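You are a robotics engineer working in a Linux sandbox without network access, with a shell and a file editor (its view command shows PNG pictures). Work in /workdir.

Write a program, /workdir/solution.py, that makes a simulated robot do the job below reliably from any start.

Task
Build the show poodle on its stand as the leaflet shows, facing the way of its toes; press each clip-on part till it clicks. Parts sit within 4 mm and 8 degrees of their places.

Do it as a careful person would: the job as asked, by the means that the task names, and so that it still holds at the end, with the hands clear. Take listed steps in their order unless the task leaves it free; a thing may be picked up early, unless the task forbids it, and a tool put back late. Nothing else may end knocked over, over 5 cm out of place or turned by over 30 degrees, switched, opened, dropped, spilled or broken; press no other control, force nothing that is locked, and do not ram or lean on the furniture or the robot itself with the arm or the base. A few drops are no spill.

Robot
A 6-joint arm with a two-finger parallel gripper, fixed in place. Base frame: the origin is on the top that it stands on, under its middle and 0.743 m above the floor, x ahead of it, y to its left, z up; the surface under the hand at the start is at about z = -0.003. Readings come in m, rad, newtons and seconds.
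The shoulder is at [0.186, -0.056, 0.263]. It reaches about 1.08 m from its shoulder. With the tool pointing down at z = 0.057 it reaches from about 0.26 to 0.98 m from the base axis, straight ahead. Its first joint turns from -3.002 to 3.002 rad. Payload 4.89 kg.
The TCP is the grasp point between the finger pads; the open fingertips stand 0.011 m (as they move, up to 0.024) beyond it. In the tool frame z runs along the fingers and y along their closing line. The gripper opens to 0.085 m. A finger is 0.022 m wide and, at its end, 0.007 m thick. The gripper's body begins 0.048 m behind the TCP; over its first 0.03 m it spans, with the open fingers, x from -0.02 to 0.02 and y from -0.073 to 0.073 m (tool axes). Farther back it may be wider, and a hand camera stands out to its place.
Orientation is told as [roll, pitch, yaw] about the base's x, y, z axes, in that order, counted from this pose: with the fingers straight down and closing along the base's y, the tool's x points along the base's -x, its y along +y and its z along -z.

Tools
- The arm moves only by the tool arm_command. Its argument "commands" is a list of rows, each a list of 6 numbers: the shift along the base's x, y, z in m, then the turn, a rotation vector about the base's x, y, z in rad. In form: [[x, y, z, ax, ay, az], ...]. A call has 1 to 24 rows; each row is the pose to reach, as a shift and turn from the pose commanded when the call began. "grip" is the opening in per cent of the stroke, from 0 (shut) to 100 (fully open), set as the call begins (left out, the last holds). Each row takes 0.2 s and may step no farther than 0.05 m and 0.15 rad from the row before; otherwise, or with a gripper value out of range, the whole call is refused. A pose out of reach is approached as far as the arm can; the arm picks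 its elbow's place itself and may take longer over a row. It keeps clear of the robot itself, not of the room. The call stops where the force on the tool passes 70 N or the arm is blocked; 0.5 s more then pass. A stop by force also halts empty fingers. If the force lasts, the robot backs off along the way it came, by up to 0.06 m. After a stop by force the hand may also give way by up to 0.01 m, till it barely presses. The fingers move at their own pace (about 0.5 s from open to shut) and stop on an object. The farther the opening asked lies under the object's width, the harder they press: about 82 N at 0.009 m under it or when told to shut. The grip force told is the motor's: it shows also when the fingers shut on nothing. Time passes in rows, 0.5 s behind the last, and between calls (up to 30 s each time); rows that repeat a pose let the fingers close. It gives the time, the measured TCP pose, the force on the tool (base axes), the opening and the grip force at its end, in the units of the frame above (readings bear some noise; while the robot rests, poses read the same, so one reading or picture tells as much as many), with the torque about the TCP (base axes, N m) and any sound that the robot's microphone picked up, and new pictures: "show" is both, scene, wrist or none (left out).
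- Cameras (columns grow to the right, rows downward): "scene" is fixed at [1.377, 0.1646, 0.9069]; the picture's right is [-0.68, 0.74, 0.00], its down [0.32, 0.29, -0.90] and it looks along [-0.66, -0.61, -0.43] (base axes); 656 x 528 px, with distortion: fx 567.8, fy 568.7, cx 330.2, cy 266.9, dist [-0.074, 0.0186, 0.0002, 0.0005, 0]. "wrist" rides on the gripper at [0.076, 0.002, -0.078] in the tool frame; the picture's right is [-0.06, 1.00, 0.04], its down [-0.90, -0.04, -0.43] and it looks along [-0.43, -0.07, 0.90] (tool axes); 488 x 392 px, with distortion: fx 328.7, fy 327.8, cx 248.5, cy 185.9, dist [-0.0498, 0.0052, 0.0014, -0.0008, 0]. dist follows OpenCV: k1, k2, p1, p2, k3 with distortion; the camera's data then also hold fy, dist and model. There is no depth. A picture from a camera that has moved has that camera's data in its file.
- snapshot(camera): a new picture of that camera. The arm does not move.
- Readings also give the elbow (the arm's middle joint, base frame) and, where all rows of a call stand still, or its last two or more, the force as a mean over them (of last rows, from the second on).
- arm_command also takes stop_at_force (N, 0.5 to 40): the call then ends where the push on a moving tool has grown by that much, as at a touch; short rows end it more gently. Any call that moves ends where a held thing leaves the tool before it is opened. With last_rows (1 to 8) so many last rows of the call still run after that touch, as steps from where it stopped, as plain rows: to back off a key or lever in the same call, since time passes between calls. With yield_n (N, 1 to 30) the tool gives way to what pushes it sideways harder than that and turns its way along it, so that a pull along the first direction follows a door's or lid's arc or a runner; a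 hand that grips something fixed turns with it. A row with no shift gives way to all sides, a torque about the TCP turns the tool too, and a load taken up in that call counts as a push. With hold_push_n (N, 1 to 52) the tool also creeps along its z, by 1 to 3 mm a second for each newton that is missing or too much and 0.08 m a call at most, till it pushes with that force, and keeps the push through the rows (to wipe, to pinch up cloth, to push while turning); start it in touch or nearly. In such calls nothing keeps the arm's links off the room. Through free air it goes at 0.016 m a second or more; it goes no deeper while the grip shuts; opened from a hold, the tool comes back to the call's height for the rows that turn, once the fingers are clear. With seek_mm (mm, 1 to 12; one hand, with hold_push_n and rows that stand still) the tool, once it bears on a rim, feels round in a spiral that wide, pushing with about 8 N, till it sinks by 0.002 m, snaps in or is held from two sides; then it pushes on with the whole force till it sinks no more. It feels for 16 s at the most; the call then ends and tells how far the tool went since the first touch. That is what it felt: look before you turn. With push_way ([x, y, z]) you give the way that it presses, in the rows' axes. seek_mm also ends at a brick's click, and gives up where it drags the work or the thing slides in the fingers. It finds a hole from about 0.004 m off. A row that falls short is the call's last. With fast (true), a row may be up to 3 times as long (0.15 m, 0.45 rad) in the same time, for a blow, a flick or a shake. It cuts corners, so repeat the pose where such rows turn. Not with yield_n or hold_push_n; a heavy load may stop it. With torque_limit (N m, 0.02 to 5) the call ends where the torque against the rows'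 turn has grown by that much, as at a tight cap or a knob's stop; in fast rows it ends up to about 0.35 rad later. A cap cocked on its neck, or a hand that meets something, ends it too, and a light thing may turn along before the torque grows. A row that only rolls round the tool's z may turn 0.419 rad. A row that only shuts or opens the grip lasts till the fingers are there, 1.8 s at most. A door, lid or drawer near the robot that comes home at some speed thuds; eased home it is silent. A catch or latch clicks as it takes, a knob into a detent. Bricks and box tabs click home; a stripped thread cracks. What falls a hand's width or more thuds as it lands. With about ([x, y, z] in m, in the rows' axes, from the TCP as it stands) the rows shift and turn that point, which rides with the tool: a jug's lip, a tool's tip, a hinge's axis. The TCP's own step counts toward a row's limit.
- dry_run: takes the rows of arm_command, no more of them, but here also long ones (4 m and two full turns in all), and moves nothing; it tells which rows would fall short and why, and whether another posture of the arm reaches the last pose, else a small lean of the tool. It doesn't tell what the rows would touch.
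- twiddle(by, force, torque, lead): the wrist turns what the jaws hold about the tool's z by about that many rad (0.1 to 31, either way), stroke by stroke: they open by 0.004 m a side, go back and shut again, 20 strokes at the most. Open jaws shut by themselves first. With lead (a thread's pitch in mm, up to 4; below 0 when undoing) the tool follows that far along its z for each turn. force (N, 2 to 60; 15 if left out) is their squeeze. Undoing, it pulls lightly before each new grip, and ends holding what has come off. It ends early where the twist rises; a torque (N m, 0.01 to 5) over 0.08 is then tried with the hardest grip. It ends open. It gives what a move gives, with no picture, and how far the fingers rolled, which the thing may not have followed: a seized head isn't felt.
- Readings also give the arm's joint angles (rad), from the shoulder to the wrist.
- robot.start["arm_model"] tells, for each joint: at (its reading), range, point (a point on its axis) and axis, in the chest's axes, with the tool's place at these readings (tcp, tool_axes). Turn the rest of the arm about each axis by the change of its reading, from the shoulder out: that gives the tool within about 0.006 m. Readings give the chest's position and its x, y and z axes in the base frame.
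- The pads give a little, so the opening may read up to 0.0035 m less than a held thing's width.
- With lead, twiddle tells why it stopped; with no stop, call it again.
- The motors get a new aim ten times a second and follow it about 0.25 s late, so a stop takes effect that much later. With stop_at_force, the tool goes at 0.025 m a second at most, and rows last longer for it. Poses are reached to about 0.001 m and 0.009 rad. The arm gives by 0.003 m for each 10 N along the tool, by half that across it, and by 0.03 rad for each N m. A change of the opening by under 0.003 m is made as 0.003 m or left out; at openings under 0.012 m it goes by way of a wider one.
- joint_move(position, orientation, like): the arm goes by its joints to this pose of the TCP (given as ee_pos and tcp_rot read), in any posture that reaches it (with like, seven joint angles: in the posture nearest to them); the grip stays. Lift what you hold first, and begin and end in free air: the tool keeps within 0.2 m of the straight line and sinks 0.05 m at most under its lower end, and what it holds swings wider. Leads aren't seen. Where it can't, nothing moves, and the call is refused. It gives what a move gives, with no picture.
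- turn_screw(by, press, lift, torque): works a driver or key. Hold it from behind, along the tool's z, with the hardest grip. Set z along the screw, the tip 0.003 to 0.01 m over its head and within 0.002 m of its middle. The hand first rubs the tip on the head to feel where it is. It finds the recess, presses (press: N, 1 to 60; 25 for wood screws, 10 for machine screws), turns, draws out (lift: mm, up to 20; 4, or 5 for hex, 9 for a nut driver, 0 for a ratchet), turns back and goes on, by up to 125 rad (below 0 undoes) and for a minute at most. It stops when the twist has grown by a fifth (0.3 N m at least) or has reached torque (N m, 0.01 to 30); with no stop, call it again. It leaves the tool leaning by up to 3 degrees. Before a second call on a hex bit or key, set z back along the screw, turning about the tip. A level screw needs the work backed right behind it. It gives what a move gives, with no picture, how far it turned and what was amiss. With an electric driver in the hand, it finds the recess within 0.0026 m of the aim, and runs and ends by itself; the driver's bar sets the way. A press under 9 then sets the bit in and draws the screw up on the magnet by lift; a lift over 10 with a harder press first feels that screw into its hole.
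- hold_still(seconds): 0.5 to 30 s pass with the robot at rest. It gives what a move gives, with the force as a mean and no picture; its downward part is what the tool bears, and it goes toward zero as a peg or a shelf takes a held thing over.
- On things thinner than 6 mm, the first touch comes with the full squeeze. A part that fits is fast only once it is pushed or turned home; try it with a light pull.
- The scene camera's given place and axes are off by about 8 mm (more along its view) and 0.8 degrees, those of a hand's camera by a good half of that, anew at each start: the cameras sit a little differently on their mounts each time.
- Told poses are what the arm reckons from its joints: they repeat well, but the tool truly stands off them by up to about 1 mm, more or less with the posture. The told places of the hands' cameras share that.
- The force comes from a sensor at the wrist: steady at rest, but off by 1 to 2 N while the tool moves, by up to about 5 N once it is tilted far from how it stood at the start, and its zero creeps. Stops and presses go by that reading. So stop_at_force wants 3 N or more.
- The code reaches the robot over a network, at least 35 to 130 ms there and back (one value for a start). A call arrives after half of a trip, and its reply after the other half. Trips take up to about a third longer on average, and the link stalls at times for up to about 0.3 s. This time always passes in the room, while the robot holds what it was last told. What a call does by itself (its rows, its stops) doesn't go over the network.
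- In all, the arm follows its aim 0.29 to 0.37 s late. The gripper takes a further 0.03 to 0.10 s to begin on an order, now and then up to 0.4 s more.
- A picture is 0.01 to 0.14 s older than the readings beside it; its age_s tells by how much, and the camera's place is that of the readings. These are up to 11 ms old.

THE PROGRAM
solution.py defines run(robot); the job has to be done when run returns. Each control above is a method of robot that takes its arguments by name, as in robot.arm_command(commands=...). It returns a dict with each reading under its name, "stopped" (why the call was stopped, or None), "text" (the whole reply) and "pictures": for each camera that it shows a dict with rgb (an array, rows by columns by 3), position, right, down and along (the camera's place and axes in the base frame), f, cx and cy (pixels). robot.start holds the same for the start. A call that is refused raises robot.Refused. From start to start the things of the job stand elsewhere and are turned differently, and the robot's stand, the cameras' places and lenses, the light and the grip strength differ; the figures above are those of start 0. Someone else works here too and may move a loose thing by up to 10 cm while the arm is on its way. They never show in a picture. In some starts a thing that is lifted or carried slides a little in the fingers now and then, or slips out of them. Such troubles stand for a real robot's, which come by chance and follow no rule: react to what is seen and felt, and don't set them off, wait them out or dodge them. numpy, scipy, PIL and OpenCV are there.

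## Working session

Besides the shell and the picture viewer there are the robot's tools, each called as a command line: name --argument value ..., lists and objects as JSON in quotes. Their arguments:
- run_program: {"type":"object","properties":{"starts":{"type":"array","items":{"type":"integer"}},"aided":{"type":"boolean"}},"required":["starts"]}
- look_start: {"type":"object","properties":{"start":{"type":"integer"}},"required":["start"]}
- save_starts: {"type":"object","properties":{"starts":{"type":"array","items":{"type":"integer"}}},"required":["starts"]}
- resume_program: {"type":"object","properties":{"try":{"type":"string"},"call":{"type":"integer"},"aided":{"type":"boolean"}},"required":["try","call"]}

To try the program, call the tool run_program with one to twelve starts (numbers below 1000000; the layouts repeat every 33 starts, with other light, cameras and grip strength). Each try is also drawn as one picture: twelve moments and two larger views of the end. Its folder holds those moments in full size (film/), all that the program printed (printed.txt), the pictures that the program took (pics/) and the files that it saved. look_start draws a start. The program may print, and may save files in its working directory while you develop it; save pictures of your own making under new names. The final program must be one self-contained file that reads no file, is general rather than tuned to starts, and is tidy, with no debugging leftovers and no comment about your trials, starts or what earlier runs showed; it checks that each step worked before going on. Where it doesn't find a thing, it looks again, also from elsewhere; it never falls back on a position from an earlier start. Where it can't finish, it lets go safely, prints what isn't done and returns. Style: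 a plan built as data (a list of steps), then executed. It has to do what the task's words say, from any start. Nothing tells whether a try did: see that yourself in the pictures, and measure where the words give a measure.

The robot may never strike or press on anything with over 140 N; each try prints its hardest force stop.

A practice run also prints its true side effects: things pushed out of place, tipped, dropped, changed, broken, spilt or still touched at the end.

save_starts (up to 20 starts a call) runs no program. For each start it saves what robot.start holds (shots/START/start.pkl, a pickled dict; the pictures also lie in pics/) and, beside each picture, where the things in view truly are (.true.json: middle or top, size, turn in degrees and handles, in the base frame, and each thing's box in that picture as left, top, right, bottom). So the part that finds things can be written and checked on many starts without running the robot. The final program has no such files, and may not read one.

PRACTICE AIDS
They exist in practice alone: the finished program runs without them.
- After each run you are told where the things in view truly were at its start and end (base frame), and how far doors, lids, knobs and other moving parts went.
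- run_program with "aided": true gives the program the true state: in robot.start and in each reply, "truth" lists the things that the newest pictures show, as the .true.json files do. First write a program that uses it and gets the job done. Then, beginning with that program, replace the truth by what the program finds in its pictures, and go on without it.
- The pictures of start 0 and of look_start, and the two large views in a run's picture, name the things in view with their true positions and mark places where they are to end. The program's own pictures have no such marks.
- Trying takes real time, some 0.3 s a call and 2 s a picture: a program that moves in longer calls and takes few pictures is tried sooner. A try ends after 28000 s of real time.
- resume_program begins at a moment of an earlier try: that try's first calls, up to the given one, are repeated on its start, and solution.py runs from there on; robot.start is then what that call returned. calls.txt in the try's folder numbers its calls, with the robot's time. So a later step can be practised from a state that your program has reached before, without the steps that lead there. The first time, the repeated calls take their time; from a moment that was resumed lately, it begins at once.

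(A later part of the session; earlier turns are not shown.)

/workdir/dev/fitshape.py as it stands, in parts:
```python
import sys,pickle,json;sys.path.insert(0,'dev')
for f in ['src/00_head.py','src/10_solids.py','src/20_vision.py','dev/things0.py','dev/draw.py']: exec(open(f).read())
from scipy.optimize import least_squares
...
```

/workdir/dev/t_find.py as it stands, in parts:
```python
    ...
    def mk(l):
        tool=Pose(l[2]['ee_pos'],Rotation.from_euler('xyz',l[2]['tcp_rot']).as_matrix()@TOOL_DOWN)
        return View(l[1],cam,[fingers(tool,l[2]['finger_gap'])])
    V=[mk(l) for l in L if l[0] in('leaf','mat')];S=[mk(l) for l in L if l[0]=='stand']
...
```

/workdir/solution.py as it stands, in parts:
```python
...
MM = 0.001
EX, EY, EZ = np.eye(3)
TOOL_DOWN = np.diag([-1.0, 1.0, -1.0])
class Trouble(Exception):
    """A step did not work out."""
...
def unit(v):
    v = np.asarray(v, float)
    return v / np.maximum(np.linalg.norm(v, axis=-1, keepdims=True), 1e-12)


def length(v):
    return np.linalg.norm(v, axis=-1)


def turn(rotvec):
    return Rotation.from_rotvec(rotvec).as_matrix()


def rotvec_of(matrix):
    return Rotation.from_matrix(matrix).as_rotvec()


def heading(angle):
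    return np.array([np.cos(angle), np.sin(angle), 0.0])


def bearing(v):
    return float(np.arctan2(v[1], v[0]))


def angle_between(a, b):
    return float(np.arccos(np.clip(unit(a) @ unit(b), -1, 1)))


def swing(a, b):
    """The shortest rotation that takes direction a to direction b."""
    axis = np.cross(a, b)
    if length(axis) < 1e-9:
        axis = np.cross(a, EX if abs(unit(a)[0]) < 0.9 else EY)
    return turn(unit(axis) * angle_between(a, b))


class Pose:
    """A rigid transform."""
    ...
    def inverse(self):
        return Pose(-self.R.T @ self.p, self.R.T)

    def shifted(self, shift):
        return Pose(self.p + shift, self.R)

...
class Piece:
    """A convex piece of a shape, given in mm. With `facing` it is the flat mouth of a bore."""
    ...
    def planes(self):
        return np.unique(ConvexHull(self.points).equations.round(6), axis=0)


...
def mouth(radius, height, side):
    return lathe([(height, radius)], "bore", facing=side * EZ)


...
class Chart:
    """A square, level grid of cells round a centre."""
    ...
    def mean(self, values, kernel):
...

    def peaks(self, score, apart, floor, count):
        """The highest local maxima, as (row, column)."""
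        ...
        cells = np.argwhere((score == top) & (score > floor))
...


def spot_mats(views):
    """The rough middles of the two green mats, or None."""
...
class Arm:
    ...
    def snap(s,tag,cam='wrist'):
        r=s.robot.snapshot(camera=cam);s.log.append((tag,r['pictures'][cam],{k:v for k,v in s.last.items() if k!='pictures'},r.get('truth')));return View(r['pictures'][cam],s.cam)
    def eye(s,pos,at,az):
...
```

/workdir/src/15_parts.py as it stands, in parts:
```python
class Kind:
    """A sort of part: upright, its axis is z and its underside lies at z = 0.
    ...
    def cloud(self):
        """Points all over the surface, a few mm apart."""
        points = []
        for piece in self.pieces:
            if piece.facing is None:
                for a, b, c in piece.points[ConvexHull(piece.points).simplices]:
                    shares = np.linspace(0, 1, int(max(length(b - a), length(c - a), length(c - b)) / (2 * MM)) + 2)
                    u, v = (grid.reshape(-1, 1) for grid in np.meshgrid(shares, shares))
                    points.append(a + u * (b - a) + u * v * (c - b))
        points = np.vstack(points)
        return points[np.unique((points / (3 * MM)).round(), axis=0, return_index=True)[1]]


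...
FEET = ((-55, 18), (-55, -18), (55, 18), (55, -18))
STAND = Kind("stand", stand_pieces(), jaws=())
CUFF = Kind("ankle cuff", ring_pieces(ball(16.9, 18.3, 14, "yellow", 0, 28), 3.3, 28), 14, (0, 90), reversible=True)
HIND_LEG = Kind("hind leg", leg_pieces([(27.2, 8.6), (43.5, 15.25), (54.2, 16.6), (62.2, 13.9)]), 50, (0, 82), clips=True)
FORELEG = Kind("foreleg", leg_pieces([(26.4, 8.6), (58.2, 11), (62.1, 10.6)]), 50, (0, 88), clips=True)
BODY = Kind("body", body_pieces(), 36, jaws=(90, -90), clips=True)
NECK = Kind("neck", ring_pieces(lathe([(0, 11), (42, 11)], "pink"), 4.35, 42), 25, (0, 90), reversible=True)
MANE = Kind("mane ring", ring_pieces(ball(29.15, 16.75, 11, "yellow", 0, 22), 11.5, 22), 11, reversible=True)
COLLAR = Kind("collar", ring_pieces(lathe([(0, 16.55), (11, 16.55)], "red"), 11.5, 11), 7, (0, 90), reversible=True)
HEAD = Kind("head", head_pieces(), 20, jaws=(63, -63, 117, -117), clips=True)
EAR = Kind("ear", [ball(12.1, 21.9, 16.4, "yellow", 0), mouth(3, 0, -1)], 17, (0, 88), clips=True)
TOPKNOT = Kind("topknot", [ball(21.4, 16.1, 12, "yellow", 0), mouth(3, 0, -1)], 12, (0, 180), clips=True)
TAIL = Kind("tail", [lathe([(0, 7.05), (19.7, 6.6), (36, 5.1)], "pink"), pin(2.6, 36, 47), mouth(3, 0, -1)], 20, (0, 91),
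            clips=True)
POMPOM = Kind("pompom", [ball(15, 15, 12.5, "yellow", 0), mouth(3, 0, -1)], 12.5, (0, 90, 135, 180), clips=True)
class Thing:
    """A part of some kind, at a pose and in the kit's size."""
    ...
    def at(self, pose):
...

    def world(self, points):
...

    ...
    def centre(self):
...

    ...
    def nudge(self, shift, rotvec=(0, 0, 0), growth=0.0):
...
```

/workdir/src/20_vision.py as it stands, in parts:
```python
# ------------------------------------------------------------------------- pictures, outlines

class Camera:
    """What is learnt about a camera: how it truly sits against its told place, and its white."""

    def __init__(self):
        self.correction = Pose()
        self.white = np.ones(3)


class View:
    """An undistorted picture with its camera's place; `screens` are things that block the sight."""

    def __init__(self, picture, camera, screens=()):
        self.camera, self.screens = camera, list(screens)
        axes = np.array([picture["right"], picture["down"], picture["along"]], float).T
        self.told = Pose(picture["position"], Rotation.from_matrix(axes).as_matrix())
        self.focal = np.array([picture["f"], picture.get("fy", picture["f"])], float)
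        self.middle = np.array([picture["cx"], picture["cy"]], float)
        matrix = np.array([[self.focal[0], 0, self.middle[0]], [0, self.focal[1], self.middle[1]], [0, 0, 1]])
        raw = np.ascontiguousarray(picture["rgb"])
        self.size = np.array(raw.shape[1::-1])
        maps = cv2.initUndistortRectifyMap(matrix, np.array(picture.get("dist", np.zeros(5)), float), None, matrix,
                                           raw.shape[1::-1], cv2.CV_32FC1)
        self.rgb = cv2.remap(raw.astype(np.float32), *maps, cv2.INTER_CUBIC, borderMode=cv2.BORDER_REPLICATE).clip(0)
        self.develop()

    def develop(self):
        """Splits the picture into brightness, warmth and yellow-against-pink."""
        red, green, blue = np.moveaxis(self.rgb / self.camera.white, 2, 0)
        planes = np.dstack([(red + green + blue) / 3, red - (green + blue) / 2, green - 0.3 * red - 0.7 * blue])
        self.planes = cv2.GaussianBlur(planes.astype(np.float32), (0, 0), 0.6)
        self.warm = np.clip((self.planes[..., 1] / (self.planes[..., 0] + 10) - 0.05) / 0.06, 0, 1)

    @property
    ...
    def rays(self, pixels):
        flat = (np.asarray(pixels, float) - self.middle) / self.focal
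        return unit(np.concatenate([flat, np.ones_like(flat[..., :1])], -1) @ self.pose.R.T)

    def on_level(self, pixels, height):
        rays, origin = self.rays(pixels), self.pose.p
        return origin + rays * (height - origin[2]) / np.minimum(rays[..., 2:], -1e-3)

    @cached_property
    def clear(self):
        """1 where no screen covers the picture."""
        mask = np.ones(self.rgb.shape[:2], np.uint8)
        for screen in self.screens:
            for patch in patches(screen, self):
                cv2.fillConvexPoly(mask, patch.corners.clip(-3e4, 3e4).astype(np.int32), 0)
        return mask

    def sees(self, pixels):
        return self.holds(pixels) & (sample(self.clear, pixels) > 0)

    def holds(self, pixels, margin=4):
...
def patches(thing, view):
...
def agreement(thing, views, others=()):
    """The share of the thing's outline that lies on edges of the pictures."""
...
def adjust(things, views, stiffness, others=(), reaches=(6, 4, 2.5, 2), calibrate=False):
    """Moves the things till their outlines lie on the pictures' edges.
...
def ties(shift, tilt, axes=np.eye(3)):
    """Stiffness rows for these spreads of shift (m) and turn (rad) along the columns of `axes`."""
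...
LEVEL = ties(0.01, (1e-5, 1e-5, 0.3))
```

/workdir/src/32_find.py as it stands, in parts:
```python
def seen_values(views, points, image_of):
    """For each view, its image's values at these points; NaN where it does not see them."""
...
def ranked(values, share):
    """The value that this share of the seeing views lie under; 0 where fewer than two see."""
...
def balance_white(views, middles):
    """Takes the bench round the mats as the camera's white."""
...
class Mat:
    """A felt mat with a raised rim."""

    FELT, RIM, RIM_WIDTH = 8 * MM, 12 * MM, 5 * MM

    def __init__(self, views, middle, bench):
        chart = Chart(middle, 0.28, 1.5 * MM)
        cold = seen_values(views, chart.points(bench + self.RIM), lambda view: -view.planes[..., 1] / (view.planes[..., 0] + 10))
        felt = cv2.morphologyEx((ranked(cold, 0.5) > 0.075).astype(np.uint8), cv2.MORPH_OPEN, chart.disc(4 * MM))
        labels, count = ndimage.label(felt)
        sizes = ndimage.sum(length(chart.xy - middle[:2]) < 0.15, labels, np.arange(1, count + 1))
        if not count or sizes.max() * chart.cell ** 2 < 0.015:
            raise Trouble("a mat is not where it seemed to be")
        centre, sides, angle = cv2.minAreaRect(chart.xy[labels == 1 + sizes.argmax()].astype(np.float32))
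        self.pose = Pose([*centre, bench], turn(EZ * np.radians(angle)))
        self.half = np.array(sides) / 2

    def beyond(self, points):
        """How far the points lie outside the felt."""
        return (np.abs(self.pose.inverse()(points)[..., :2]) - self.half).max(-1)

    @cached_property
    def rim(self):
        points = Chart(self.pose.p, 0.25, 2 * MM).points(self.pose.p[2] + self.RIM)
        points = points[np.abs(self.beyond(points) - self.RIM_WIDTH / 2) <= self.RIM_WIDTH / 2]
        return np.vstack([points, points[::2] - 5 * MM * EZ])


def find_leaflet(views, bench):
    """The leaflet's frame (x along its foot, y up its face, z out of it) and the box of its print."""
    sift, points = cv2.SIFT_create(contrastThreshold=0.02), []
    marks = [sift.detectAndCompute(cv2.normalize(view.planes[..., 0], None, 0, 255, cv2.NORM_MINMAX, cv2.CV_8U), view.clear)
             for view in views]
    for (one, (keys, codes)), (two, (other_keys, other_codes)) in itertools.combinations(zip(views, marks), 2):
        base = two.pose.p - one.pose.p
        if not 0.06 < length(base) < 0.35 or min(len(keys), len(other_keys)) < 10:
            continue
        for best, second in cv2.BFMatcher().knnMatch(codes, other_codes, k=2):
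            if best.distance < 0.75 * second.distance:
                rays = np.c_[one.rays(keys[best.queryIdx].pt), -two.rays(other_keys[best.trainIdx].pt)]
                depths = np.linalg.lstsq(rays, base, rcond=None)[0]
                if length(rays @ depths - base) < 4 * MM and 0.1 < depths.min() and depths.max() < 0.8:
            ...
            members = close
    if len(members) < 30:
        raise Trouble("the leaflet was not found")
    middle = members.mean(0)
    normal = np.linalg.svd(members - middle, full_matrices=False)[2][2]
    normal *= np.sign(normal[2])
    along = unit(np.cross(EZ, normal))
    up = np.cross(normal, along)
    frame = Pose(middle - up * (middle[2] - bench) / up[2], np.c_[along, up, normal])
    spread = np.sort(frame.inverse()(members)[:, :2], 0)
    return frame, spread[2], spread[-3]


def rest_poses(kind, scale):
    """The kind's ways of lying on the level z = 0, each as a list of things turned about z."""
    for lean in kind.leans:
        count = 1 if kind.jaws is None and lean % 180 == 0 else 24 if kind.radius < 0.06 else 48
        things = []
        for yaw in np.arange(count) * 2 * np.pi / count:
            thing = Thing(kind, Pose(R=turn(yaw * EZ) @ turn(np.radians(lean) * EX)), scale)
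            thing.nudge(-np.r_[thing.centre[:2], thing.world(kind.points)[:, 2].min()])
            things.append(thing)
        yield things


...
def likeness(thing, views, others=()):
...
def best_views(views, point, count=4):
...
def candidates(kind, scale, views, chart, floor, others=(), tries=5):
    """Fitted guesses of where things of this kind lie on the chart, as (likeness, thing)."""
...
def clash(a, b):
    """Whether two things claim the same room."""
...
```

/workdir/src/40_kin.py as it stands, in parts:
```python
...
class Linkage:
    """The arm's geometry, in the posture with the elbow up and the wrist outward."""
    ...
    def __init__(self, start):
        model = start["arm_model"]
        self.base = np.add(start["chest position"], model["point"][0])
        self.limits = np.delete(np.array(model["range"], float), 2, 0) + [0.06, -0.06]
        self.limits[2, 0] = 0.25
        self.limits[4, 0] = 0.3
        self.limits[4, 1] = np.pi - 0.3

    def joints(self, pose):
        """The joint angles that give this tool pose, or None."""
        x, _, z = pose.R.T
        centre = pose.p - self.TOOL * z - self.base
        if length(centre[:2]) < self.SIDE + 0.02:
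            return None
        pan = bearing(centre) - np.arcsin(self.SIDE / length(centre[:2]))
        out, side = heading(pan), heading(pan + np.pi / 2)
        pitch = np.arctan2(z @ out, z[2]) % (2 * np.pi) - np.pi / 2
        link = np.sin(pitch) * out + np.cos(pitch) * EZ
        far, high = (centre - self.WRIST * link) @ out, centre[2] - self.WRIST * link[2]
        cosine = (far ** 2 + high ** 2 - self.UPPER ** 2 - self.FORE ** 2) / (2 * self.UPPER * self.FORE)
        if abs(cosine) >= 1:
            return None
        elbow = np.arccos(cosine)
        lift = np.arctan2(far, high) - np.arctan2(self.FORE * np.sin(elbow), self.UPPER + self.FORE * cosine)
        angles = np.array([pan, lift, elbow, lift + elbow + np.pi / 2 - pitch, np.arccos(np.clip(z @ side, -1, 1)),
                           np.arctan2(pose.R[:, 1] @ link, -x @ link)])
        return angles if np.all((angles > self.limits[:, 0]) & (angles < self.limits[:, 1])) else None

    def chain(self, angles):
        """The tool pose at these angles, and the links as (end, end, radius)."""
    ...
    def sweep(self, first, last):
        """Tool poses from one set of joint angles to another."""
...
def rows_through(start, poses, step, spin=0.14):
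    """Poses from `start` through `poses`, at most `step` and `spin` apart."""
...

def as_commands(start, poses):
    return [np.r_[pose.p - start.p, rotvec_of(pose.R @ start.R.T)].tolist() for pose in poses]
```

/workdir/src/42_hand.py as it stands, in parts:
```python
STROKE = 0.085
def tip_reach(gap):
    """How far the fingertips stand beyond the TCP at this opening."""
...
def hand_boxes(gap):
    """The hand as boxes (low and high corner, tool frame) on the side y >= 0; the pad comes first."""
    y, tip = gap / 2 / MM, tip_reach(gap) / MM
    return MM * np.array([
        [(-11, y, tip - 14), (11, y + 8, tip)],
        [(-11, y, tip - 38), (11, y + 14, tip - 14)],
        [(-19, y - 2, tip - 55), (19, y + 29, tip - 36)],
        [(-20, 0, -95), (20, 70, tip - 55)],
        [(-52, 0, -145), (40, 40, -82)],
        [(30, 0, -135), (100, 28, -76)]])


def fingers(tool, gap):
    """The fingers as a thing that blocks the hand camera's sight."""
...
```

View /tmp/b.png

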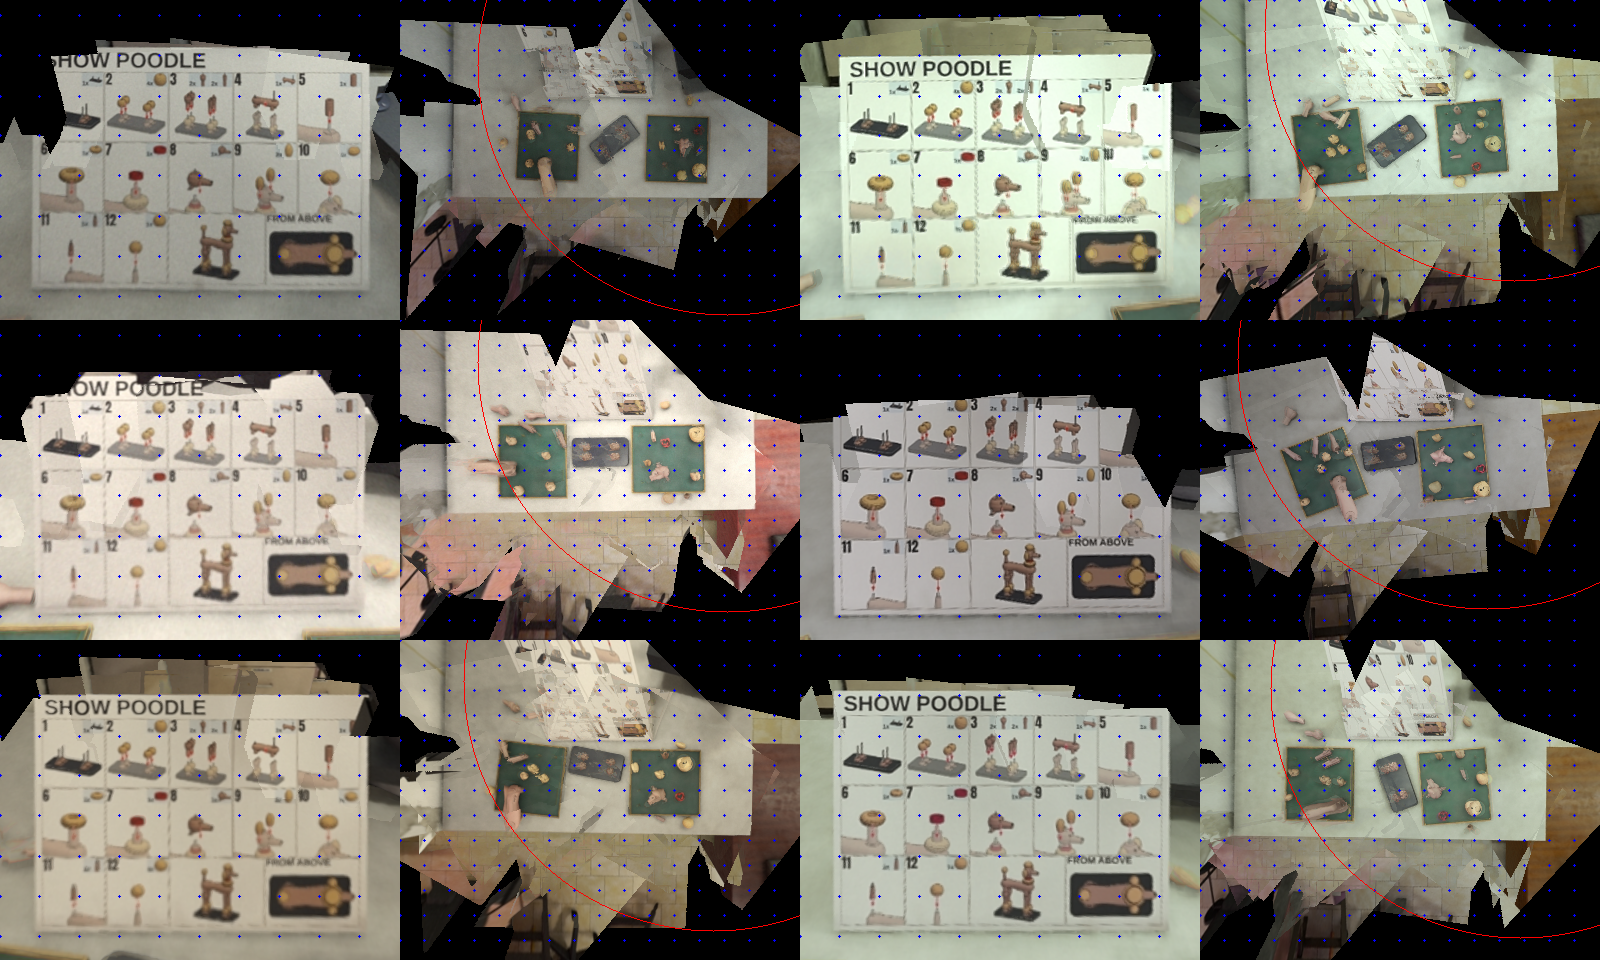

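```bash
cd /workdir; python3 - <<'E'
s=open('src/32_find.py').read()
s=s.replace('''    """The leaflet's frame (x along its foot, y up its face, z out of it) and the box of its print."""''','''    """The leaflet on its easel, as a wedge, from the print that matches between pictures."""''')
a=s.index("    frame = Pose(middle - up");b=s.index("def rest_poses")
s=s[:a]+'''    spread = np.sort((members - middle) @ along)[[2, -3]]
    half = max(215 + max(404 - np.ptp(spread) / MM, 0) / 2, np.ptp(spread) / MM / 2 + 10)
    foot = middle + along * spread.mean() - up * (middle[2] - bench) / up[2]
    top = 310 * np.array([length(up[:2]), up[2]])
    section = [(-5, 0), top - (5, 0), top + (8, 0), (top[0] + 40, 0)]
    wedge = Piece([(x, y, z) for x in (-half, half) for y, z in section], "steel")
    return Thing(Kind("leaflet", [wedge]), Pose(foot, np.c_[along, np.cross(EZ, along), EZ]))


'''+s[b:]
s=s.replace('''        return self.holds(pixels) &''','''        return self.holds(pixels) &''')
s=s.replace('''    FELT, RIM, RIM_WIDTH = 8 * MM, 12 * MM, 5 * MM
''','''    FELT, RIM, RIM_WIDTH, PEG = 8.3 * MM, 12.5 * MM, 5 * MM, 12 * MM
''')
s=s.replace("lambda view: -view.planes[..., 1] / (view.planes[..., 0] + 10))","lambda view: -view.warmth)")
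s=s.replace('''        return np.vstack([points, points[::2] - 5 * MM * EZ])
''','''        return np.vstack([points, points[::2] - 5 * MM * EZ])

    def pegs(self, views, things):
        """Points of the small wooden pegs that stand on the felt."""
        chart = Chart(self.pose.p, 0.21, 1.2 * MM)
        points = chart.points(self.pose.p[2] + self.FELT + self.PEG / 2)
        warmth = seen_values(views, points, lambda view: np.where(view.uncovered(things, 2), view.warmth, np.float32("nan")))
        inside = (self.beyond(points) < -7 * MM) & (np.isfinite(warmth).sum(0) >= 2)
        if not inside.any():
            return np.zeros((0, 3))
        warmth = ranked(warmth, 0.22)
        score = np.where(inside, warmth - 0.35 * np.median(warmth[inside]), -1)
        feet = [points[cell] for cell in chart.peaks(score, 6 * MM, 0, 60)]
        return np.array([foot + 2 * MM * heading(a) + z * self.PEG * EZ
                         for foot in feet for a in (0, 1.57, 3.14, 4.71) for z in (0, 0.5)]).reshape(-1, 3)
''')
open('src/32_find.py','w').write(s)
s=open('src/20_vision.py').read()
s=s.replace('''        self.warm = np.clip((self.planes[..., 1] / (self.planes[..., 0] + 10) - 0.05) / 0.06, 0, 1)
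''','''        self.warmth = self.planes[..., 1] / (self.planes[..., 0] + 10)
        self.warm = np.clip((self.warmth - 0.05) / 0.06, 0, 1)
''')
a=s.index("    @cached_property\n    def clear");b=s.index("    def sees")
s=s[:a]+'''    def uncovered(self, things, margin=0):
        """1 where none of the things covers the picture."""
        mask = np.ones(self.rgb.shape[:2], np.uint8)
        for thing in things:
            for patch in patches(thing, self):
                cv2.fillConvexPoly(mask, patch.corners.round().astype(np.int32), 0)
        return cv2.erode(mask, None, iterations=margin)

    def add_screen(self, thing):
        self.screens.append(thing)
        self.clear = self.clear & self.uncovered([thing])

'''+s[b:]
s=s.replace('''    def __init__(self, picture, camera, screens=()):
        self.camera, self.screens = camera, list(screens)''','''    def __init__(self, picture, camera):
        self.camera, self.screens = camera, []''').replace('''        self.develop()

    def develop''','''        self.clear = np.ones(raw.shape[:2], np.uint8)
        self.develop()

    def develop''')
open('src/20_vision.py','w').write(s)
s=open('src/32_find.py').read()
s=s.replace('''    section = [(-5, 0), top - (5, 0), top + (8, 0), (top[0] + 40, 0)]
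    wedge = Piece([(x, y, z) for x in (-half, half) for y, z in section], "steel")''','''    section = np.vstack([np.linspace((-5, 0), top - (5, 0), 12), np.linspace((top[0] + 40, 0), top + (8, 0), 12)])
    wedge = Piece([(x, y, z) for x in np.linspace(-half, half, 16) for y, z in section], "steel")''')
open('src/32_find.py','w').write(s)
s=open('src/15_parts.py').read()
s=s.replace('''        points = []
        for piece in self.pieces:''','''        points, spacing = [], max(2.5 * MM, self.radius / 30)
        for piece in self.pieces:''').replace("/ (2 * MM)) + 2","* 1.5 / spacing) + 2").replace("(points / (3 * MM))","(points / spacing)").replace("mouth(3, 0, -1)], 20, (0, 91)","mouth(3, 0, -1)], 16, (0, 91)")
open('src/15_parts.py','w').write(s)
E
cat > src/44_room.py <<'E'
class Room:
    """What is known of the bench and the things on it."""

    def __init__(self):
        self.bench, self.scale = 0.0, 1.0
        self.mats, self.leaflet = [], None
        self.built, self.loose = [], []
        self.pegs = np.zeros((0, 3))

    @property
    def things(self):
        return self.built + self.loose

    def floor(self, points):
        on_mat = np.zeros(np.shape(points)[:-1], bool)
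        for mat in self.mats:
            on_mat |= mat.beyond(points) < Mat.RIM_WIDTH
        return self.bench + Mat.FELT * on_mat

    def obstacles(self, without=None):
        solid = [thing.cloud for thing in self.things + [self.leaflet] if thing not in (None, without)]
        return Obstacles(np.vstack([self.pegs] + [mat.rim for mat in self.mats] + solid), self.floor)

    def model(self):
        """The stand with all that is built on it, as one thing."""
        stand = self.built[0]
        pieces = [Piece(stand.local(thing.world(piece.points)) / MM, piece.colour)
                  for thing in self.built for piece in thing.pieces if piece.facing is None]
        return Thing(Kind("model", pieces), stand.pose, stand.scale)

    def move_model(self, pose):
        change = pose @ self.built[0].pose.inverse()
        for thing in self.built:
            thing.pose = change @ thing.pose

    def free_spots(self, radius, near, base):
        """Clear, level places within easy reach for setting a part down, the best first."""
        corners = np.vstack([mat.pose(np.c_[mat.half * [(1, 1), (1, -1), (-1, 1), (-1, -1)], np.zeros(4)]) for mat in self.mats])
        chart = Chart(corners.mean(0), 0.45, 0.01)
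        points = chart.points(self.floor(chart.points(0.0)))
        hull = ConvexHull(corners[:, :2]).equations
        space = cKDTree(self.obstacles().points[:, :2]).query(chart.xy)[0]
        reach = length(chart.xy - base[:2])
        score = (np.minimum(space, radius + 0.05) + 1.5 * (points[..., 2] - self.bench) - 0.04 * length(points - near)
                 - 0.3 * np.maximum(np.abs(reach - 0.58) - 0.17, 0))
        score[((chart.xy @ hull[:, :2].T + hull[:, 2]).max(-1) > -0.025) | (space < radius + 0.008)] = -1
        return [points[cell] for cell in chart.peaks(score, 0.03, -0.5, 8)]


class Obstacles:
    """Measures how far the arm and what it carries stay from a cloud of points and the floor."""

    MARGINS = MM * np.array([1, 1.5, 3, 5, 8, 8])
    CORNERS = np.array(list(itertools.product((0, 1), repeat=3)))

    def __init__(self, points, floor):
        self.points, self.floor = np.vstack([points, (0, 0, -9)]), floor
        self.tree = cKDTree(self.points)

    @classmethod
    def to_points(cls, tool, gap, points):
        local = tool.inverse()(points)
        local[:, 1] = np.abs(local[:, 1])
        boxes = hand_boxes(gap)
        return min(np.maximum(low - local, local - high).max(1).min(initial=1) - margin
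                   for (low, high), margin in zip(boxes, cls.MARGINS))

    @classmethod
    def above(cls, tool, gap, floor):
        """The hand's spare height over a floor, for the pads and for the rest."""
        corners = hand_boxes(gap)[:, cls.CORNERS, np.arange(3)]
        corners = tool(np.concatenate([corners, corners * [1, -1, 1]], 1))
        spare = (corners[..., 2] - floor(corners)).min(1) - cls.MARGINS
        return spare[0], spare[1:].min()

    def to_hand(self, tool, gap):
        return self.to_points(tool, gap, self.points[length(self.points - tool((0.02, 0, -0.06))) < 0.14])

    def to_links(self, links):
        ends = np.array([link[:2] for link in links])
        points = np.linspace(ends[:, 0], ends[:, 1], 10)
        spare = np.minimum(self.tree.query(points, distance_upper_bound=0.12)[0], points[..., 2] - self.floor(points))
        return (spare - [link[2] + 0.012 for link in links]).min()

    def to_load(self, thing):
        points = thing.world(thing.kind.cloud[::3])
        return min(self.tree.query(points, distance_upper_bound=0.04)[0].min(), (points[:, 2] - self.floor(points)).min())


E
sed -i 's/\[(-20, 0, -95), (20, 70/[(-20, -70, -95), (20, 70/; s/\[(-52, 0, -145)/[(-52, -40, -145)/; s/\[(30, 0, -135)/[(30, -28, -135)/; s/(low and high corner, tool frame) on the side y >= 0; the pad comes first/(low and high corner, tool frame), to be mirrored in y; the pad comes first/' src/42_hand.py
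cat > src/46_arm.py <<'E'
class Dropped(Trouble):
    """The held part has left the fingers."""


class Arm:
    """Moves the robot clear of what the room holds. `load` is the held thing, in the tool frame."""

    def __init__(self, robot, room):
        self.robot, self.room = robot, room
        self.reading = robot.start
        self.linkage, self.camera = Linkage(robot.start), Camera()
        self.load = None
        self.mount = self.pose.inverse() @ self.picture().told

    @property
    def pose(self):
        return Pose(self.reading["ee_pos"], Rotation.from_euler("xyz", self.reading["tcp_rot"]).as_matrix() @ TOOL_DOWN)

    @property
    def gap(self):
        return min(self.reading["finger_gap"], STROKE)

    @property
    def force(self):
        return np.array(self.reading["contact_force"])

    @property
    def joints(self):
        solved = self.linkage.joints(self.pose)
        return np.delete(self.reading["joint angles"], 2) if solved is None else solved

    @property
    def held(self):
        return self.load.at(self.pose @ self.load.pose)

    def picture(self):
        view = View(self.robot.snapshot(camera="wrist")["pictures"]["wrist"], self.camera)
        view.add_screen(fingers(self.pose, self.gap))
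        if self.room.leaflet:
            view.add_screen(self.room.leaflet)
        return view

    def command(self, rows, **options):
        self.reading = self.robot.arm_command(commands=rows, **options)
        if self.load and self.reading["grasp_force"] < 3:
            raise Dropped(f"the {self.load.kind.name} slipped out of the fingers")
        return not self.reading["stopped"]

    def rest(self, rows=2, **options):
        return self.command([[0.0] * 6] * rows, **options)

    def grip(self, gap):
        self.rest(3, grip=float(np.clip(100 * gap / STROKE, 0, 100)))

    def follow(self, poses, step=0.048, **options):
        """Goes straight from pose to pose; tells whether it got there without a stop."""
        start = self.pose
        path = rows_through(start, poses, step) + poses[-1:]
        for first in range(0, len(path), 21):
            part = path[first:first + 21]
            if not self.command(as_commands(start, part), **options) or length(part[-1].p - self.pose.p) > 0.02:
                return False
            start = part[-1]
        return True

    def settle(self, goal):
        """Takes out what is left between the tool and its goal."""
        for _ in range(3):
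            if length(goal.p - self.pose.p) < 0.25 * MM and length(rotvec_of(goal.R @ self.pose.R.T)) < 0.004:
                break
            self.follow([goal], 0.01)

    def allows(self, poses):
        """Whether the robot can go through these poses without meeting itself."""
        chosen = [poses[k] for k in np.unique(np.linspace(0, len(poses) - 1, 24).round().astype(int))]
        try:
            return "would fall short" not in self.robot.dry_run(commands=as_commands(self.pose, chosen))
        except self.robot.Refused:
            return False

    def clearance(self, tool, gap, obstacles):
        """The least spare room round hand and arm at this pose; the pads may come near the floor."""
        joints = self.linkage.joints(tool)
        if joints is None:
            return -1.0
        pads, rest = obstacles.above(tool, gap, obstacles.floor)
        return min(8 * pads, rest, obstacles.to_hand(tool, gap), obstacles.to_links(self.linkage.chain(joints)[1]))

    def raised(self, pose, height):
        """Joint angles for the pose lifted to this height, drawn to mid-reach as far as need be."""
        lifted = pose.shifted(EZ * max(height - pose.p[2], 0))
        outward = (lifted.p - self.linkage.TOOL * pose.R[:, 2] - self.linkage.base) * [1, 1, 0]
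        for share in np.linspace(0, 1, 11):
            joints = self.linkage.joints(lifted.shifted(share * (0.5 * unit(outward) - outward)))
            if joints is not None:
                return joints
        return None

    def route(self, goal, gap):
        """A free way to the goal, as low as the things on the bench allow, or None."""
        start, obstacles, gap = self.pose, self.room.obstacles(), max(gap, self.gap)

        def spare(pose):
            room = self.clearance(pose, gap, obstacles)
            return min(room, obstacles.to_load(self.load.at(pose @ self.load.pose))) if self.load else room

        ends = [(pose, spare(pose)) for pose in (start, goal)]

        def free(pose):
            return spare(pose) > min([0.02] + [room - 0.002 + 0.12 * length(pose.p - end.p) for end, room in ends])

        low = max(start.p[2], goal.p[2])
        for height, detour in [(height, False) for height in np.arange(low, max(low + 0.01, 0.5), 0.04)] + [(0.42, True)]:
            stops = [self.joints, self.raised(start, height), self.raised(goal, height), self.linkage.joints(goal)]
            if stops[-1] is None:
                return None
            if detour:
                stops[2:2] = [np.r_[stop[0], 0.1, 1.45, 1.55, np.pi / 2, stop[5]] for stop in (stops[0], stops[-1])]
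            stops = [stop for stop in stops if stop is not None]
            path = [pose for pair in itertools.pairwise(stops) for pose in self.linkage.sweep(*pair)]
            if all(free(pose) for pose in rows_through(start, path, 0.025)) and self.allows(path):
                return path
        return None

    def travel(self, goal, gap=None):
        """Goes to the goal through free air, opening to `gap` on the way; False if there is no way."""
        path = self.route(goal, gap or 0)
        if path is None:
            return False
        if not self.follow(path, **({} if gap is None else {"grip": float(100 * gap / STROKE)})):
            raise Trouble(f"the arm was stopped on its way ({self.reading['stopped']})")
        return True

    def effort(self, goal):
        """The largest turn of a joint on the way to the goal; infinite if it is out of reach."""
        joints = self.linkage.joints(goal)
        return np.inf if joints is None else np.abs(joints - self.joints).max()

    def eye_pose(self, target, distance, azimuth, slant):
        """The tool pose that aims the camera at the target, towards `azimuth` and `slant` off plumb."""
        along = np.sin(slant) * heading(azimuth) - np.cos(slant) * EZ
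        right = heading(azimuth + np.pi / 2)
        return Pose(target - distance * along, np.c_[right, np.cross(along, right), along]) @ self.mount.inverse()

    def look(self, target, distance, count, slants=(0.35, 0.6, 0.85), known=(), subject=None):
        """Pictures of the target from directions well apart from each other and from `known` views."""
        obstacles, blockers = self.room.obstacles(), self.room.obstacles(subject).tree
        options = []
        for azimuth, slant, extra in itertools.product(np.arange(16) * np.pi / 8, slants, (0, 0.05, 0.12, 0.2)):
            tool = self.eye_pose(target, distance + extra, azimuth, slant)
            if self.clearance(tool, STROKE, obstacles) > 0.018:
                way = unit(tool(self.mount.p) - target)
                sight = blockers.query(target + np.arange(0.035, distance + extra, 0.01)[:, None] * way)[0].min()
                options.append((tool, way, -4 * extra - 50 * max(0.018 - sight, 0)))
        views = []
        while options and len(views) < count:
            ways = [view.pose.p - target for view in (*known, *views)]
            options.sort(key=lambda option: option[2] - 0.08 * self.effort(option[0])
                         + min([1.2] + [angle_between(option[1], way) for way in ways]))
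            if self.travel(options.pop()[0], STROKE):
                views.append(self.picture())
        return views


E
python3 - <<'E'
s=open('/workdir/src/40_kin.py').read()
a=s.index("def as_commands")
s=s[:a]+'''def as_commands(start, poses):
    """Rows for these poses; their turns count on past half a circle."""
    rows, before = [], np.zeros(3)
    for pose in poses:
        short = rotvec_of(pose.R @ start.R.T)
        before = min(short, short - 2 * np.pi * unit(short), key=lambda rotvec: length(rotvec - before))
        rows.append(np.r_[pose.p - start.p, before].tolist())
    return rows


'''
open('/workdir/src/40_kin.py','w').write(s)
E
cat > src/50_survey.py <<'E'
# ------------------------------------------------------------------------------------ looking

class Lookout:
    """Keeps the room's account of things true, by looking with the hand camera."""

    HEIGHT = 0.36  # the TCP stays above this till the things on the bench are known

    def __init__(self, arm, room):
        self.arm, self.room = arm, room

    def from_above(self, target, offset):
        """A picture of the target from high up, as near to this offset from it as the arm gets."""
        for share in np.linspace(0, 0.8, 9):
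            place = target + offset - self.arm.linkage.base * [1, 1, 0]
            sight = (share * (place - 0.55 * unit(place)) - offset) * [1, 1, 0] - (self.HEIGHT + 0.08) * EZ
            tool = self.arm.eye_pose(target, length(sight), bearing(sight), angle_between(sight, -EZ))
            if self.arm.travel(tool.shifted(EZ * max(self.HEIGHT - tool.p[2], 0)), STROKE):
                return [self.arm.picture()]
        return []

    def overview(self):
        """Finds the mats; gives their middles and pictures of the bench from high up."""
        arm, scene = self.arm, Camera()
        views = [View(arm.robot.start["pictures"]["scene"], scene)]
        arm.follow(arm.linkage.sweep(arm.joints, arm.raised(arm.pose, self.HEIGHT + 0.04)), grip=100)
        ahead = bearing(arm.pose.p)
        for swivel in (0, 0.6, -0.6, 1.2, -1.2, 0):
            middles = spot_mats(views)
            if middles:
                views = self.tour(middles)
                middles = spot_mats(views)
                if middles:
                    return middles, views
            else:
                views += self.from_above(0.7 * heading(ahead + swivel), -0.3 * heading(ahead + swivel))
                views.append(View(arm.robot.snapshot(camera="scene")["pictures"]["scene"], scene))
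        raise Trouble("the mats with the parts were not found")

    def tour(self, middles):
        near, far = middles
        middle, along = (near + far) / 2, unit(far - near)
        front = np.cross(EZ, along) * np.sign(np.cross(EZ, along) @ middle)
        leaflet = middle - 0.22 * front
        stations = [(near, -0.2, 0.05), (near, -0.02, 0.22), (near, 0, -0.08), (near, 0.2, 0.03),
                    (leaflet - 0.06 * along, -0.06, 0.28), (leaflet, 0, 0.34), (leaflet + 0.06 * along, 0.06, 0.28),
                    (far, -0.2, 0.22), (far, -0.22, -0.02), (far, 0.03, -0.05), (far, 0.14, -0.28)]
        return [view for target, a, b in stations for view in self.from_above(target, a * along + b * front)]

    def survey(self, wanted):
        """Finds leaflet, stand, mats and the wanted parts, and calibrates the hand camera on them."""
        room = self.room
        middles, views = self.overview()
        balance_white(views, middles)
        room.leaflet = find_leaflet(views, room.bench)
        close = self.find_stand(views, (middles[0] + middles[1]) / 2)
        stand = room.built[0]
        room.bench, room.scale = stand.pose.p[2], stand.scale
        room.leaflet = find_leaflet(views, room.bench)
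        for view in views + close:
            view.add_screen(room.leaflet)
        room.mats = [Mat(views, middle, room.bench) for middle in middles]
        self.find_parts(wanted, views + close, [Chart(mat.pose.p, 0.33, 2 * MM) for mat in room.mats])
        sure = [thing for thing in room.loose if likeness(thing, best_views(views, thing.centre), room.things) > 0.85]
        adjust([stand] + sure, views + close, ties(0.01, (1e-3, 1e-3, 0.1)), room.loose, (2.5, 2), calibrate=True)
        room.bench, room.scale = stand.pose.p[2], stand.scale
        room.mats = [Mat(views, middle, room.bench) for middle in middles]
        self.note_pegs(views + close)

    def find_stand(self, views, middle):
        """Measures the stand from near by, and which way its toes point; gives the new pictures."""
        for _, stand in candidates(STAND, 1.0, views, Chart(middle, 0.3, 2 * MM), self.room.bench)[:4]:
            stand.pose = Pose(stand.pose.p, turn(EZ * bearing(stand.pose.R[:, 0])))
            self.room.built = [stand]
            close = self.arm.look(stand.centre, 0.29, 5, (0.15, 0.45, 0.7), subject=stand)
            adjust([stand], close, LEVEL, reaches=(16, 12, 8, 5, 3), calibrate=True)
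            stand = max(stand, stand.at(stand.pose @ Pose(R=turn(np.pi * EZ))), key=lambda guess: agreement(guess, close))
            adjust([stand], close + views, LEVEL, reaches=(4, 2.5, 2), calibrate=True)
            if agreement(stand, close) > 0.7:
                self.room.built = [stand]
                return close
            self.arm.camera.correction = Pose()
        raise Trouble("the stand was not found")

    def find_parts(self, wanted, views, charts):
        """Adds to the loose parts those of the wanted kinds that the views show on the charts."""
        room, wanted = self.room, list(wanted)
        guesses = [guess for chart in charts for kind in set(wanted)
                   for guess in candidates(kind, room.scale, views, chart, room.floor(chart.points(0.0)), room.things,
                                           4 + 2 * wanted.count(kind))]
        for score, thing in sorted(guesses, key=lambda guess: -guess[0]):
            if score > 0.7 and thing.kind in wanted and not any(clash(thing, other) for other in room.things):
                wanted.remove(thing.kind)
                room.loose.append(thing)

    def note_pegs(self, views):
        self.room.pegs = np.vstack([self.room.pegs] + [mat.pegs(views, self.room.things) for mat in self.room.mats])

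    def search(self, kind, near=None):
        """Looks for a missing part, first round where it was last, then all over the bench."""
        room = self.room
        first, second = (mat.pose.p for mat in room.mats)
        aside = 0.35 * np.cross(EZ, second - first)
        places = [first + share * (second - first) + side * aside for side in (0, 1, -1) for share in (0, 0.5, 1, -0.4, 1.4)]
        if near is not None:
            near = np.r_[near[:2], room.bench]
            places = [near] + sorted(places, key=lambda place: length(place - near))
        for place in places:
            before = len(room.loose)
            views = self.arm.look(place, 0.33, 3, (0.2, 0.45, 0.7))
            if len(views) > 1:
                self.find_parts([kind], views, [Chart(place, 0.28, 2 * MM)])
            if len(room.loose) > before:
                return room.loose[-1]
        return None

    def measure(self, thing):
        """Measures a loose part from near by; gives the pictures, or None if it is no longer there."""
        room = self.room
        room.loose.remove(thing)
        others = room.things
        room.loose.append(thing)
        views = []
        for count in (2, 1):
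            views += self.arm.look(thing.centre, 0.14 + thing.kind.radius, count, known=views, subject=thing)
            chart = Chart(thing.centre, thing.kind.radius + 0.04, 1.5 * MM)
            kept = Thing(thing.kind, thing.pose, room.scale)
            adjust([kept], views, ties(4 * MM, 0.1), others, (8, 5, 3, 2))
            guesses = [(likeness(kept, views, others), kept)]
            guesses += candidates(thing.kind, room.scale, views, chart, room.floor(chart.points(0.0)), others, 2)
            guesses = sorted(((score + 0.02 * (guess.axis[2] > 0.9), guess) for score, guess in guesses
                              if not any(clash(guess, other) for other in others)), key=lambda guess: -guess[0])
            if not guesses:
                continue
            score, best = guesses[0]
            rivals = [other for other, guess in guesses if guess.axis @ best.axis < 0.8 and not thing.kind.reversible]
            if score > max([0.8] + [other + 0.06 for other in rivals]):
                break
        if not guesses or guesses[0][0] < 0.6:
            room.loose.remove(thing)
            return None
        thing.pose, thing.scale = guesses[0][1].pose, room.scale
        if thing.kind.reversible and thing.axis[2] < 0:
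            thing.nudge(np.zeros(3), np.pi * thing.pose.R[:, 0])
        self.note_pegs(views)
        return views

    def measure_load(self, view):
        """Finds how the held part sits in the fingers."""
        arm = self.arm
        thing, tool = arm.held, arm.pose
        adjust([thing], [view], ties(np.array([3, 0.3, 3]) * MM, (0.01, 0.05, 0.01), tool.R), reaches=(12, 8, 5, 3, 2))
        arm.load = thing.at(tool.inverse() @ thing.pose)

    def measure_model(self, views, others=()):
        """Follows small shifts of the stand; False if it is not where it was."""
        model = self.room.model()
        adjust([model], views, ties((3 * MM, 3 * MM, 0.01 * MM), (1e-5, 1e-5, 0.05)), others, (8, 5, 3, 2))
        if agreement(model, views, others) < 0.5:
            return False
        self.room.move_model(model.pose)
        return True


E
cat > src/60_build.py <<'E'
# ----------------------------------------------------------------------------------- building

# A step puts a part on `seat` (mm, in the frame of the part `carrier`). It meets its pin `entry` mm
# above the seat, and is clear of everything `clear` mm above it.
Step = namedtuple("Step", "kind carrier seat entry clear")

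PLAN = [
    *[Step(CUFF, STAND, (x, y, 32.5), 49.5, 49.5) for x, y in FEET],
    *[Step(HIND_LEG, STAND, (x, y, 60.5), 21.5, 21.5) for x, y in FEET[:2]],
    *[Step(FORELEG, STAND, (x, y, 60.5), 21.5, 21.5) for x, y in FEET[2:]],
    Step(BODY, STAND, (0, 0, 122.5), 12.5, 12.5),
    Step(NECK, BODY, (58, 0, 57.5), 58, 58),
    Step(MANE, BODY, (58, 0, 57.5), 42, 58),
    Step(COLLAR, BODY, (58, 0, 79.5), 20, 36),
    Step(HEAD, BODY, (58, 0, 99.5), 16, 16),
    *[Step(EAR, HEAD, (0, y, 2.6), 18, 40) for y in (36, -36)],
    Step(TOPKNOT, HEAD, (0, 0, 39.8), 12.2, 12.2),
    Step(TAIL, BODY, (-68, 0, 57.5), 13, 13),
    Step(POMPOM, TAIL, (0, 0, 36), 11, 11),
]

Grasp = namedtuple("Grasp", "tool width opening merit")
MAX_SLANT = np.radians(33)


def jaw_frames(thing):
    """Tool axes for taking the thing, each with the point to take it at and a handicap."""
    kind, axis = thing.kind, thing.axis
    point = thing.world(kind.grip * EZ)
    if kind.jaws:
        lines = [(thing.pose.R @ turn(roll * EX) @ heading(np.radians(jaw)), point, 6 * abs(roll))
                 for jaw in kind.jaws for roll in (0, 0.25, -0.25, 0.5, -0.5)]
    elif abs(axis[2]) > 0.8:
        lines = [(thing.pose.R @ heading(angle), point, 0) for angle in np.arange(24) * np.pi / 12]
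    else:
        level = unit(np.cross(axis, EZ))
        lines = [(side * turn(roll * axis) @ level, point, 5 * abs(roll)) for side in (1, -1) for roll in (0, 0.2, -0.2, 0.4, -0.4)]
        if kind.radius < 0.03:
            lines += [(side * axis, thing.centre, 2) for side in (1, -1)]
    for line, place, handicap in lines:
        down = -axis if axis[2] > 0.8 else unit(line * line[2] - EZ)
        for pitch in np.radians([0, 12, -12, 22, -22, 31, -31, 45, -45, 60, -60]):
            z = turn(pitch * line) @ unit(down - line * (down @ line))
            yield np.c_[np.cross(line, z), line, z], place, handicap


def grasps(thing, arm):
    """Ways to take the thing, the best first: with room round the fingers, and fit to set it upright."""
    obstacles, cloud, found = arm.room.obstacles(thing), thing.cloud, []
    for R, point, handicap in jaw_frames(thing):
        slant = angle_between(R[:, 2], -thing.axis)
        for depth in MM * np.array([9, 6, 3.5, 1.5, -0.5]):
            local = (cloud - point) @ R
            width = np.ptp(local[(np.abs(local[:, 0]) < 0.011) & (np.abs(local[:, 2] - depth + 0.018) < 0.019), 1])
            tool = Pose(point + R[:, 2] * (depth - tip_reach(min(width, STROKE))), R)
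            if width > STROKE - 0.008 or arm.linkage.joints(tool) is None:
                break
            if obstacles.above(tool, width, obstacles.floor)[0] < 0.5 * MM:
                continue
            can_stand = min(obstacles.above(thing.pose.inverse() @ tool, width + 0.01, lambda points: 0)) > 0.5 * MM
            stages = 0 if slant < MAX_SLANT and can_stand else 1 if can_stand else 2
            merit = (-handicap - 5 * stages - 4 * min(slant, MAX_SLANT) - 1.5 * angle_between(R[:, 2], -EZ)
                     - 0.1 * (9 - depth / MM) - 0.4 * max(3.5 - depth / MM, 0) - 0.15 * arm.effort(tool))
            found.append(Grasp(tool, width, None, merit))
    rated = []
    for grasp in sorted(found, key=lambda grasp: -grasp.merit):
        if len(rated) > 40 and grasp.merit + 8 < max(other.merit for other in rated) - 3:
            break
        shut = obstacles.to_hand(grasp.tool, grasp.width)
        if shut < -4 * MM:
            continue
        back = backed_off(grasp.tool, 0.025)
        spare, opening = max((min(arm.clearance(grasp.tool, gap, obstacles), obstacles.to_hand(back, gap),
                                  obstacles.to_points(grasp.tool, gap, cloud), shut, 4 * MM), gap)
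                             for gap in np.minimum(grasp.width + MM * np.array([16, 10, 6]), STROKE))
        if spare > -4 * MM:
            rated.append(grasp._replace(opening=opening, merit=grasp.merit + 2 * spare / MM + 4 * min(spare / MM, 0)))
    return sorted(rated, key=lambda grasp: -grasp.merit)


def backed_off(tool, distance):
    return tool.shifted(-distance * tool.R[:, 2])


class Builder:
    """Carries out the steps."""

    def __init__(self, robot):
        self.room = Room()
        self.arm = Arm(robot, self.room)
        self.lookout = Lookout(self.arm, self.room)
        self.last_seen = None

    def carry_out(self, step):
        reason = "it could not be stood upright"
        for _ in range(10):
            try:
                self.pick(*self.choose(step.kind))
                if angle_between(self.arm.load.axis, -EZ) < MAX_SLANT + 0.05 and self.fit(step):
                    return
                self.set_down()
            except Trouble as trouble:
                print(trouble)
                raise
        raise Trouble(reason)

    def choose(self, kind):
        """A loose part of this kind, freshly measured, with its pictures."""
        for _ in range(6):
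            parts = [thing for thing in self.room.loose if thing.kind is kind]
            thing = min(parts, key=self.awkwardness) if parts else self.lookout.search(kind, self.last_seen)
            if thing is None:
                break
            self.last_seen = thing.centre
            views = self.lookout.measure(thing)
            if views:
                return thing, views
        raise Trouble(f"no {kind.name} was found")

    def awkwardness(self, thing):
        crowd = [other.cloud for other in self.room.things if other is not thing]
        space = cKDTree(np.vstack(crowd)).query(thing.cloud)[0].min()
        return length(thing.centre) - 10 * min(space, 0.03) - (thing.axis[2] > 0.9)

    def pick(self, thing, views):
        arm = self.arm
        for grasp in grasps(thing, arm)[:60]:
            rise = max(-grasp.tool.inverse()(thing.cloud)[:, 2].min() + tip_reach(grasp.opening), 0)
            ready = backed_off(grasp.tool, min(rise, 0.045) + 0.012)
            if arm.travel(ready, grasp.opening):
                break
        else:
            raise Trouble(f"there is no way to take the {thing.kind.name}")
        view, seen = arm.picture(), thing.at(thing.pose)
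        others = [other for other in self.room.things if other is not thing]
        adjust([seen], views + [view], ties(2 * MM, 0.03), others, (4, 2.5, 2))
        if agreement(seen, [view], others) < 0.45:
            raise Trouble(f"the {thing.kind.name} has moved")
        goal = grasp.tool.shifted(seen.centre - thing.centre)
        thing.pose = seen.pose
        if not arm.follow([goal], 0.004, stop_at_force=6):
            raise Trouble(f"the fingers met something beside the {thing.kind.name}")
        arm.settle(goal)
        arm.grip(grasp.width - 0.011)
        if abs(arm.gap - grasp.width + 1.5 * MM) > 5 * MM or arm.reading["grasp_force"] < 15:
            arm.grip(grasp.opening)
            raise Trouble(f"the fingers did not close on the {thing.kind.name}")
        self.room.loose.remove(thing)
        arm.load = thing.at(arm.pose.inverse() @ thing.pose)
        arm.load.nudge(-EY * arm.load.world(thing.kind.grip * EZ))
        arm.follow([arm.pose.shifted(0.016 * EZ)], 0.006)
        arm.follow(arm.linkage.sweep(arm.joints, arm.raised(arm.pose, arm.pose.p[2] + 0.03)), 0.015)
        self.lookout.measure_load(arm.picture())

    def let_go(self, opening, rise):
        """Opens the fingers and draws the hand back from the part; gives the part."""
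        arm = self.arm
        thing, arm.load = arm.held, None
        arm.grip(opening)
        arm.follow([backed_off(arm.pose, rise)], 0.01)
        return thing

    def placings(self, poses, rise):
        """Those of the held part's poses that leave room for the hand: (pose, opening), the best first."""
        arm, obstacles, rated = self.arm, self.room.obstacles(), []
        for pose in poses:
            tool = pose @ arm.load.pose.inverse()
            effort = max(arm.effort(tool), arm.effort(tool.shifted(rise * EZ)), arm.effort(backed_off(tool, 0.05)))
            if effort < np.inf:
                gap = min(arm.gap + 0.012, STROKE)
                spare = min(arm.clearance(at, gap, obstacles) for at in (tool, tool.shifted(rise * EZ), backed_off(tool, 0.03)))
                spare = min(spare, obstacles.to_hand(tool, arm.gap))
                if spare > 0:
                    rated.append((min(spare, 8 * MM) / MM - 0.4 * effort, pose, gap))
        return [entry[1:] for entry in sorted(rated, key=lambda entry: -entry[0])]

    def set_down(self):
        """Puts the held part on a free spot: upright if the grasp allows, else as it rests best."""
        arm, load = self.arm, self.arm.load
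        level = unit(np.cross(load.axis, EY)) if abs(load.axis[1]) < 0.7 else EZ
        ups = [load.axis] + [np.cos(lean) * load.axis - np.sin(lean) * level * np.sign(level[2])
                             for lean in np.radians(load.kind.leans[1:])]
        for up in ups:
            rest = load.at(Pose(R=swing(up, EZ) @ load.pose.R))
            rest.nudge(-np.r_[rest.centre[:2], rest.cloud[:, 2].min()])
            for spot in self.room.free_spots(length(rest.cloud[:, :2]).max(), arm.pose.p, arm.linkage.base):
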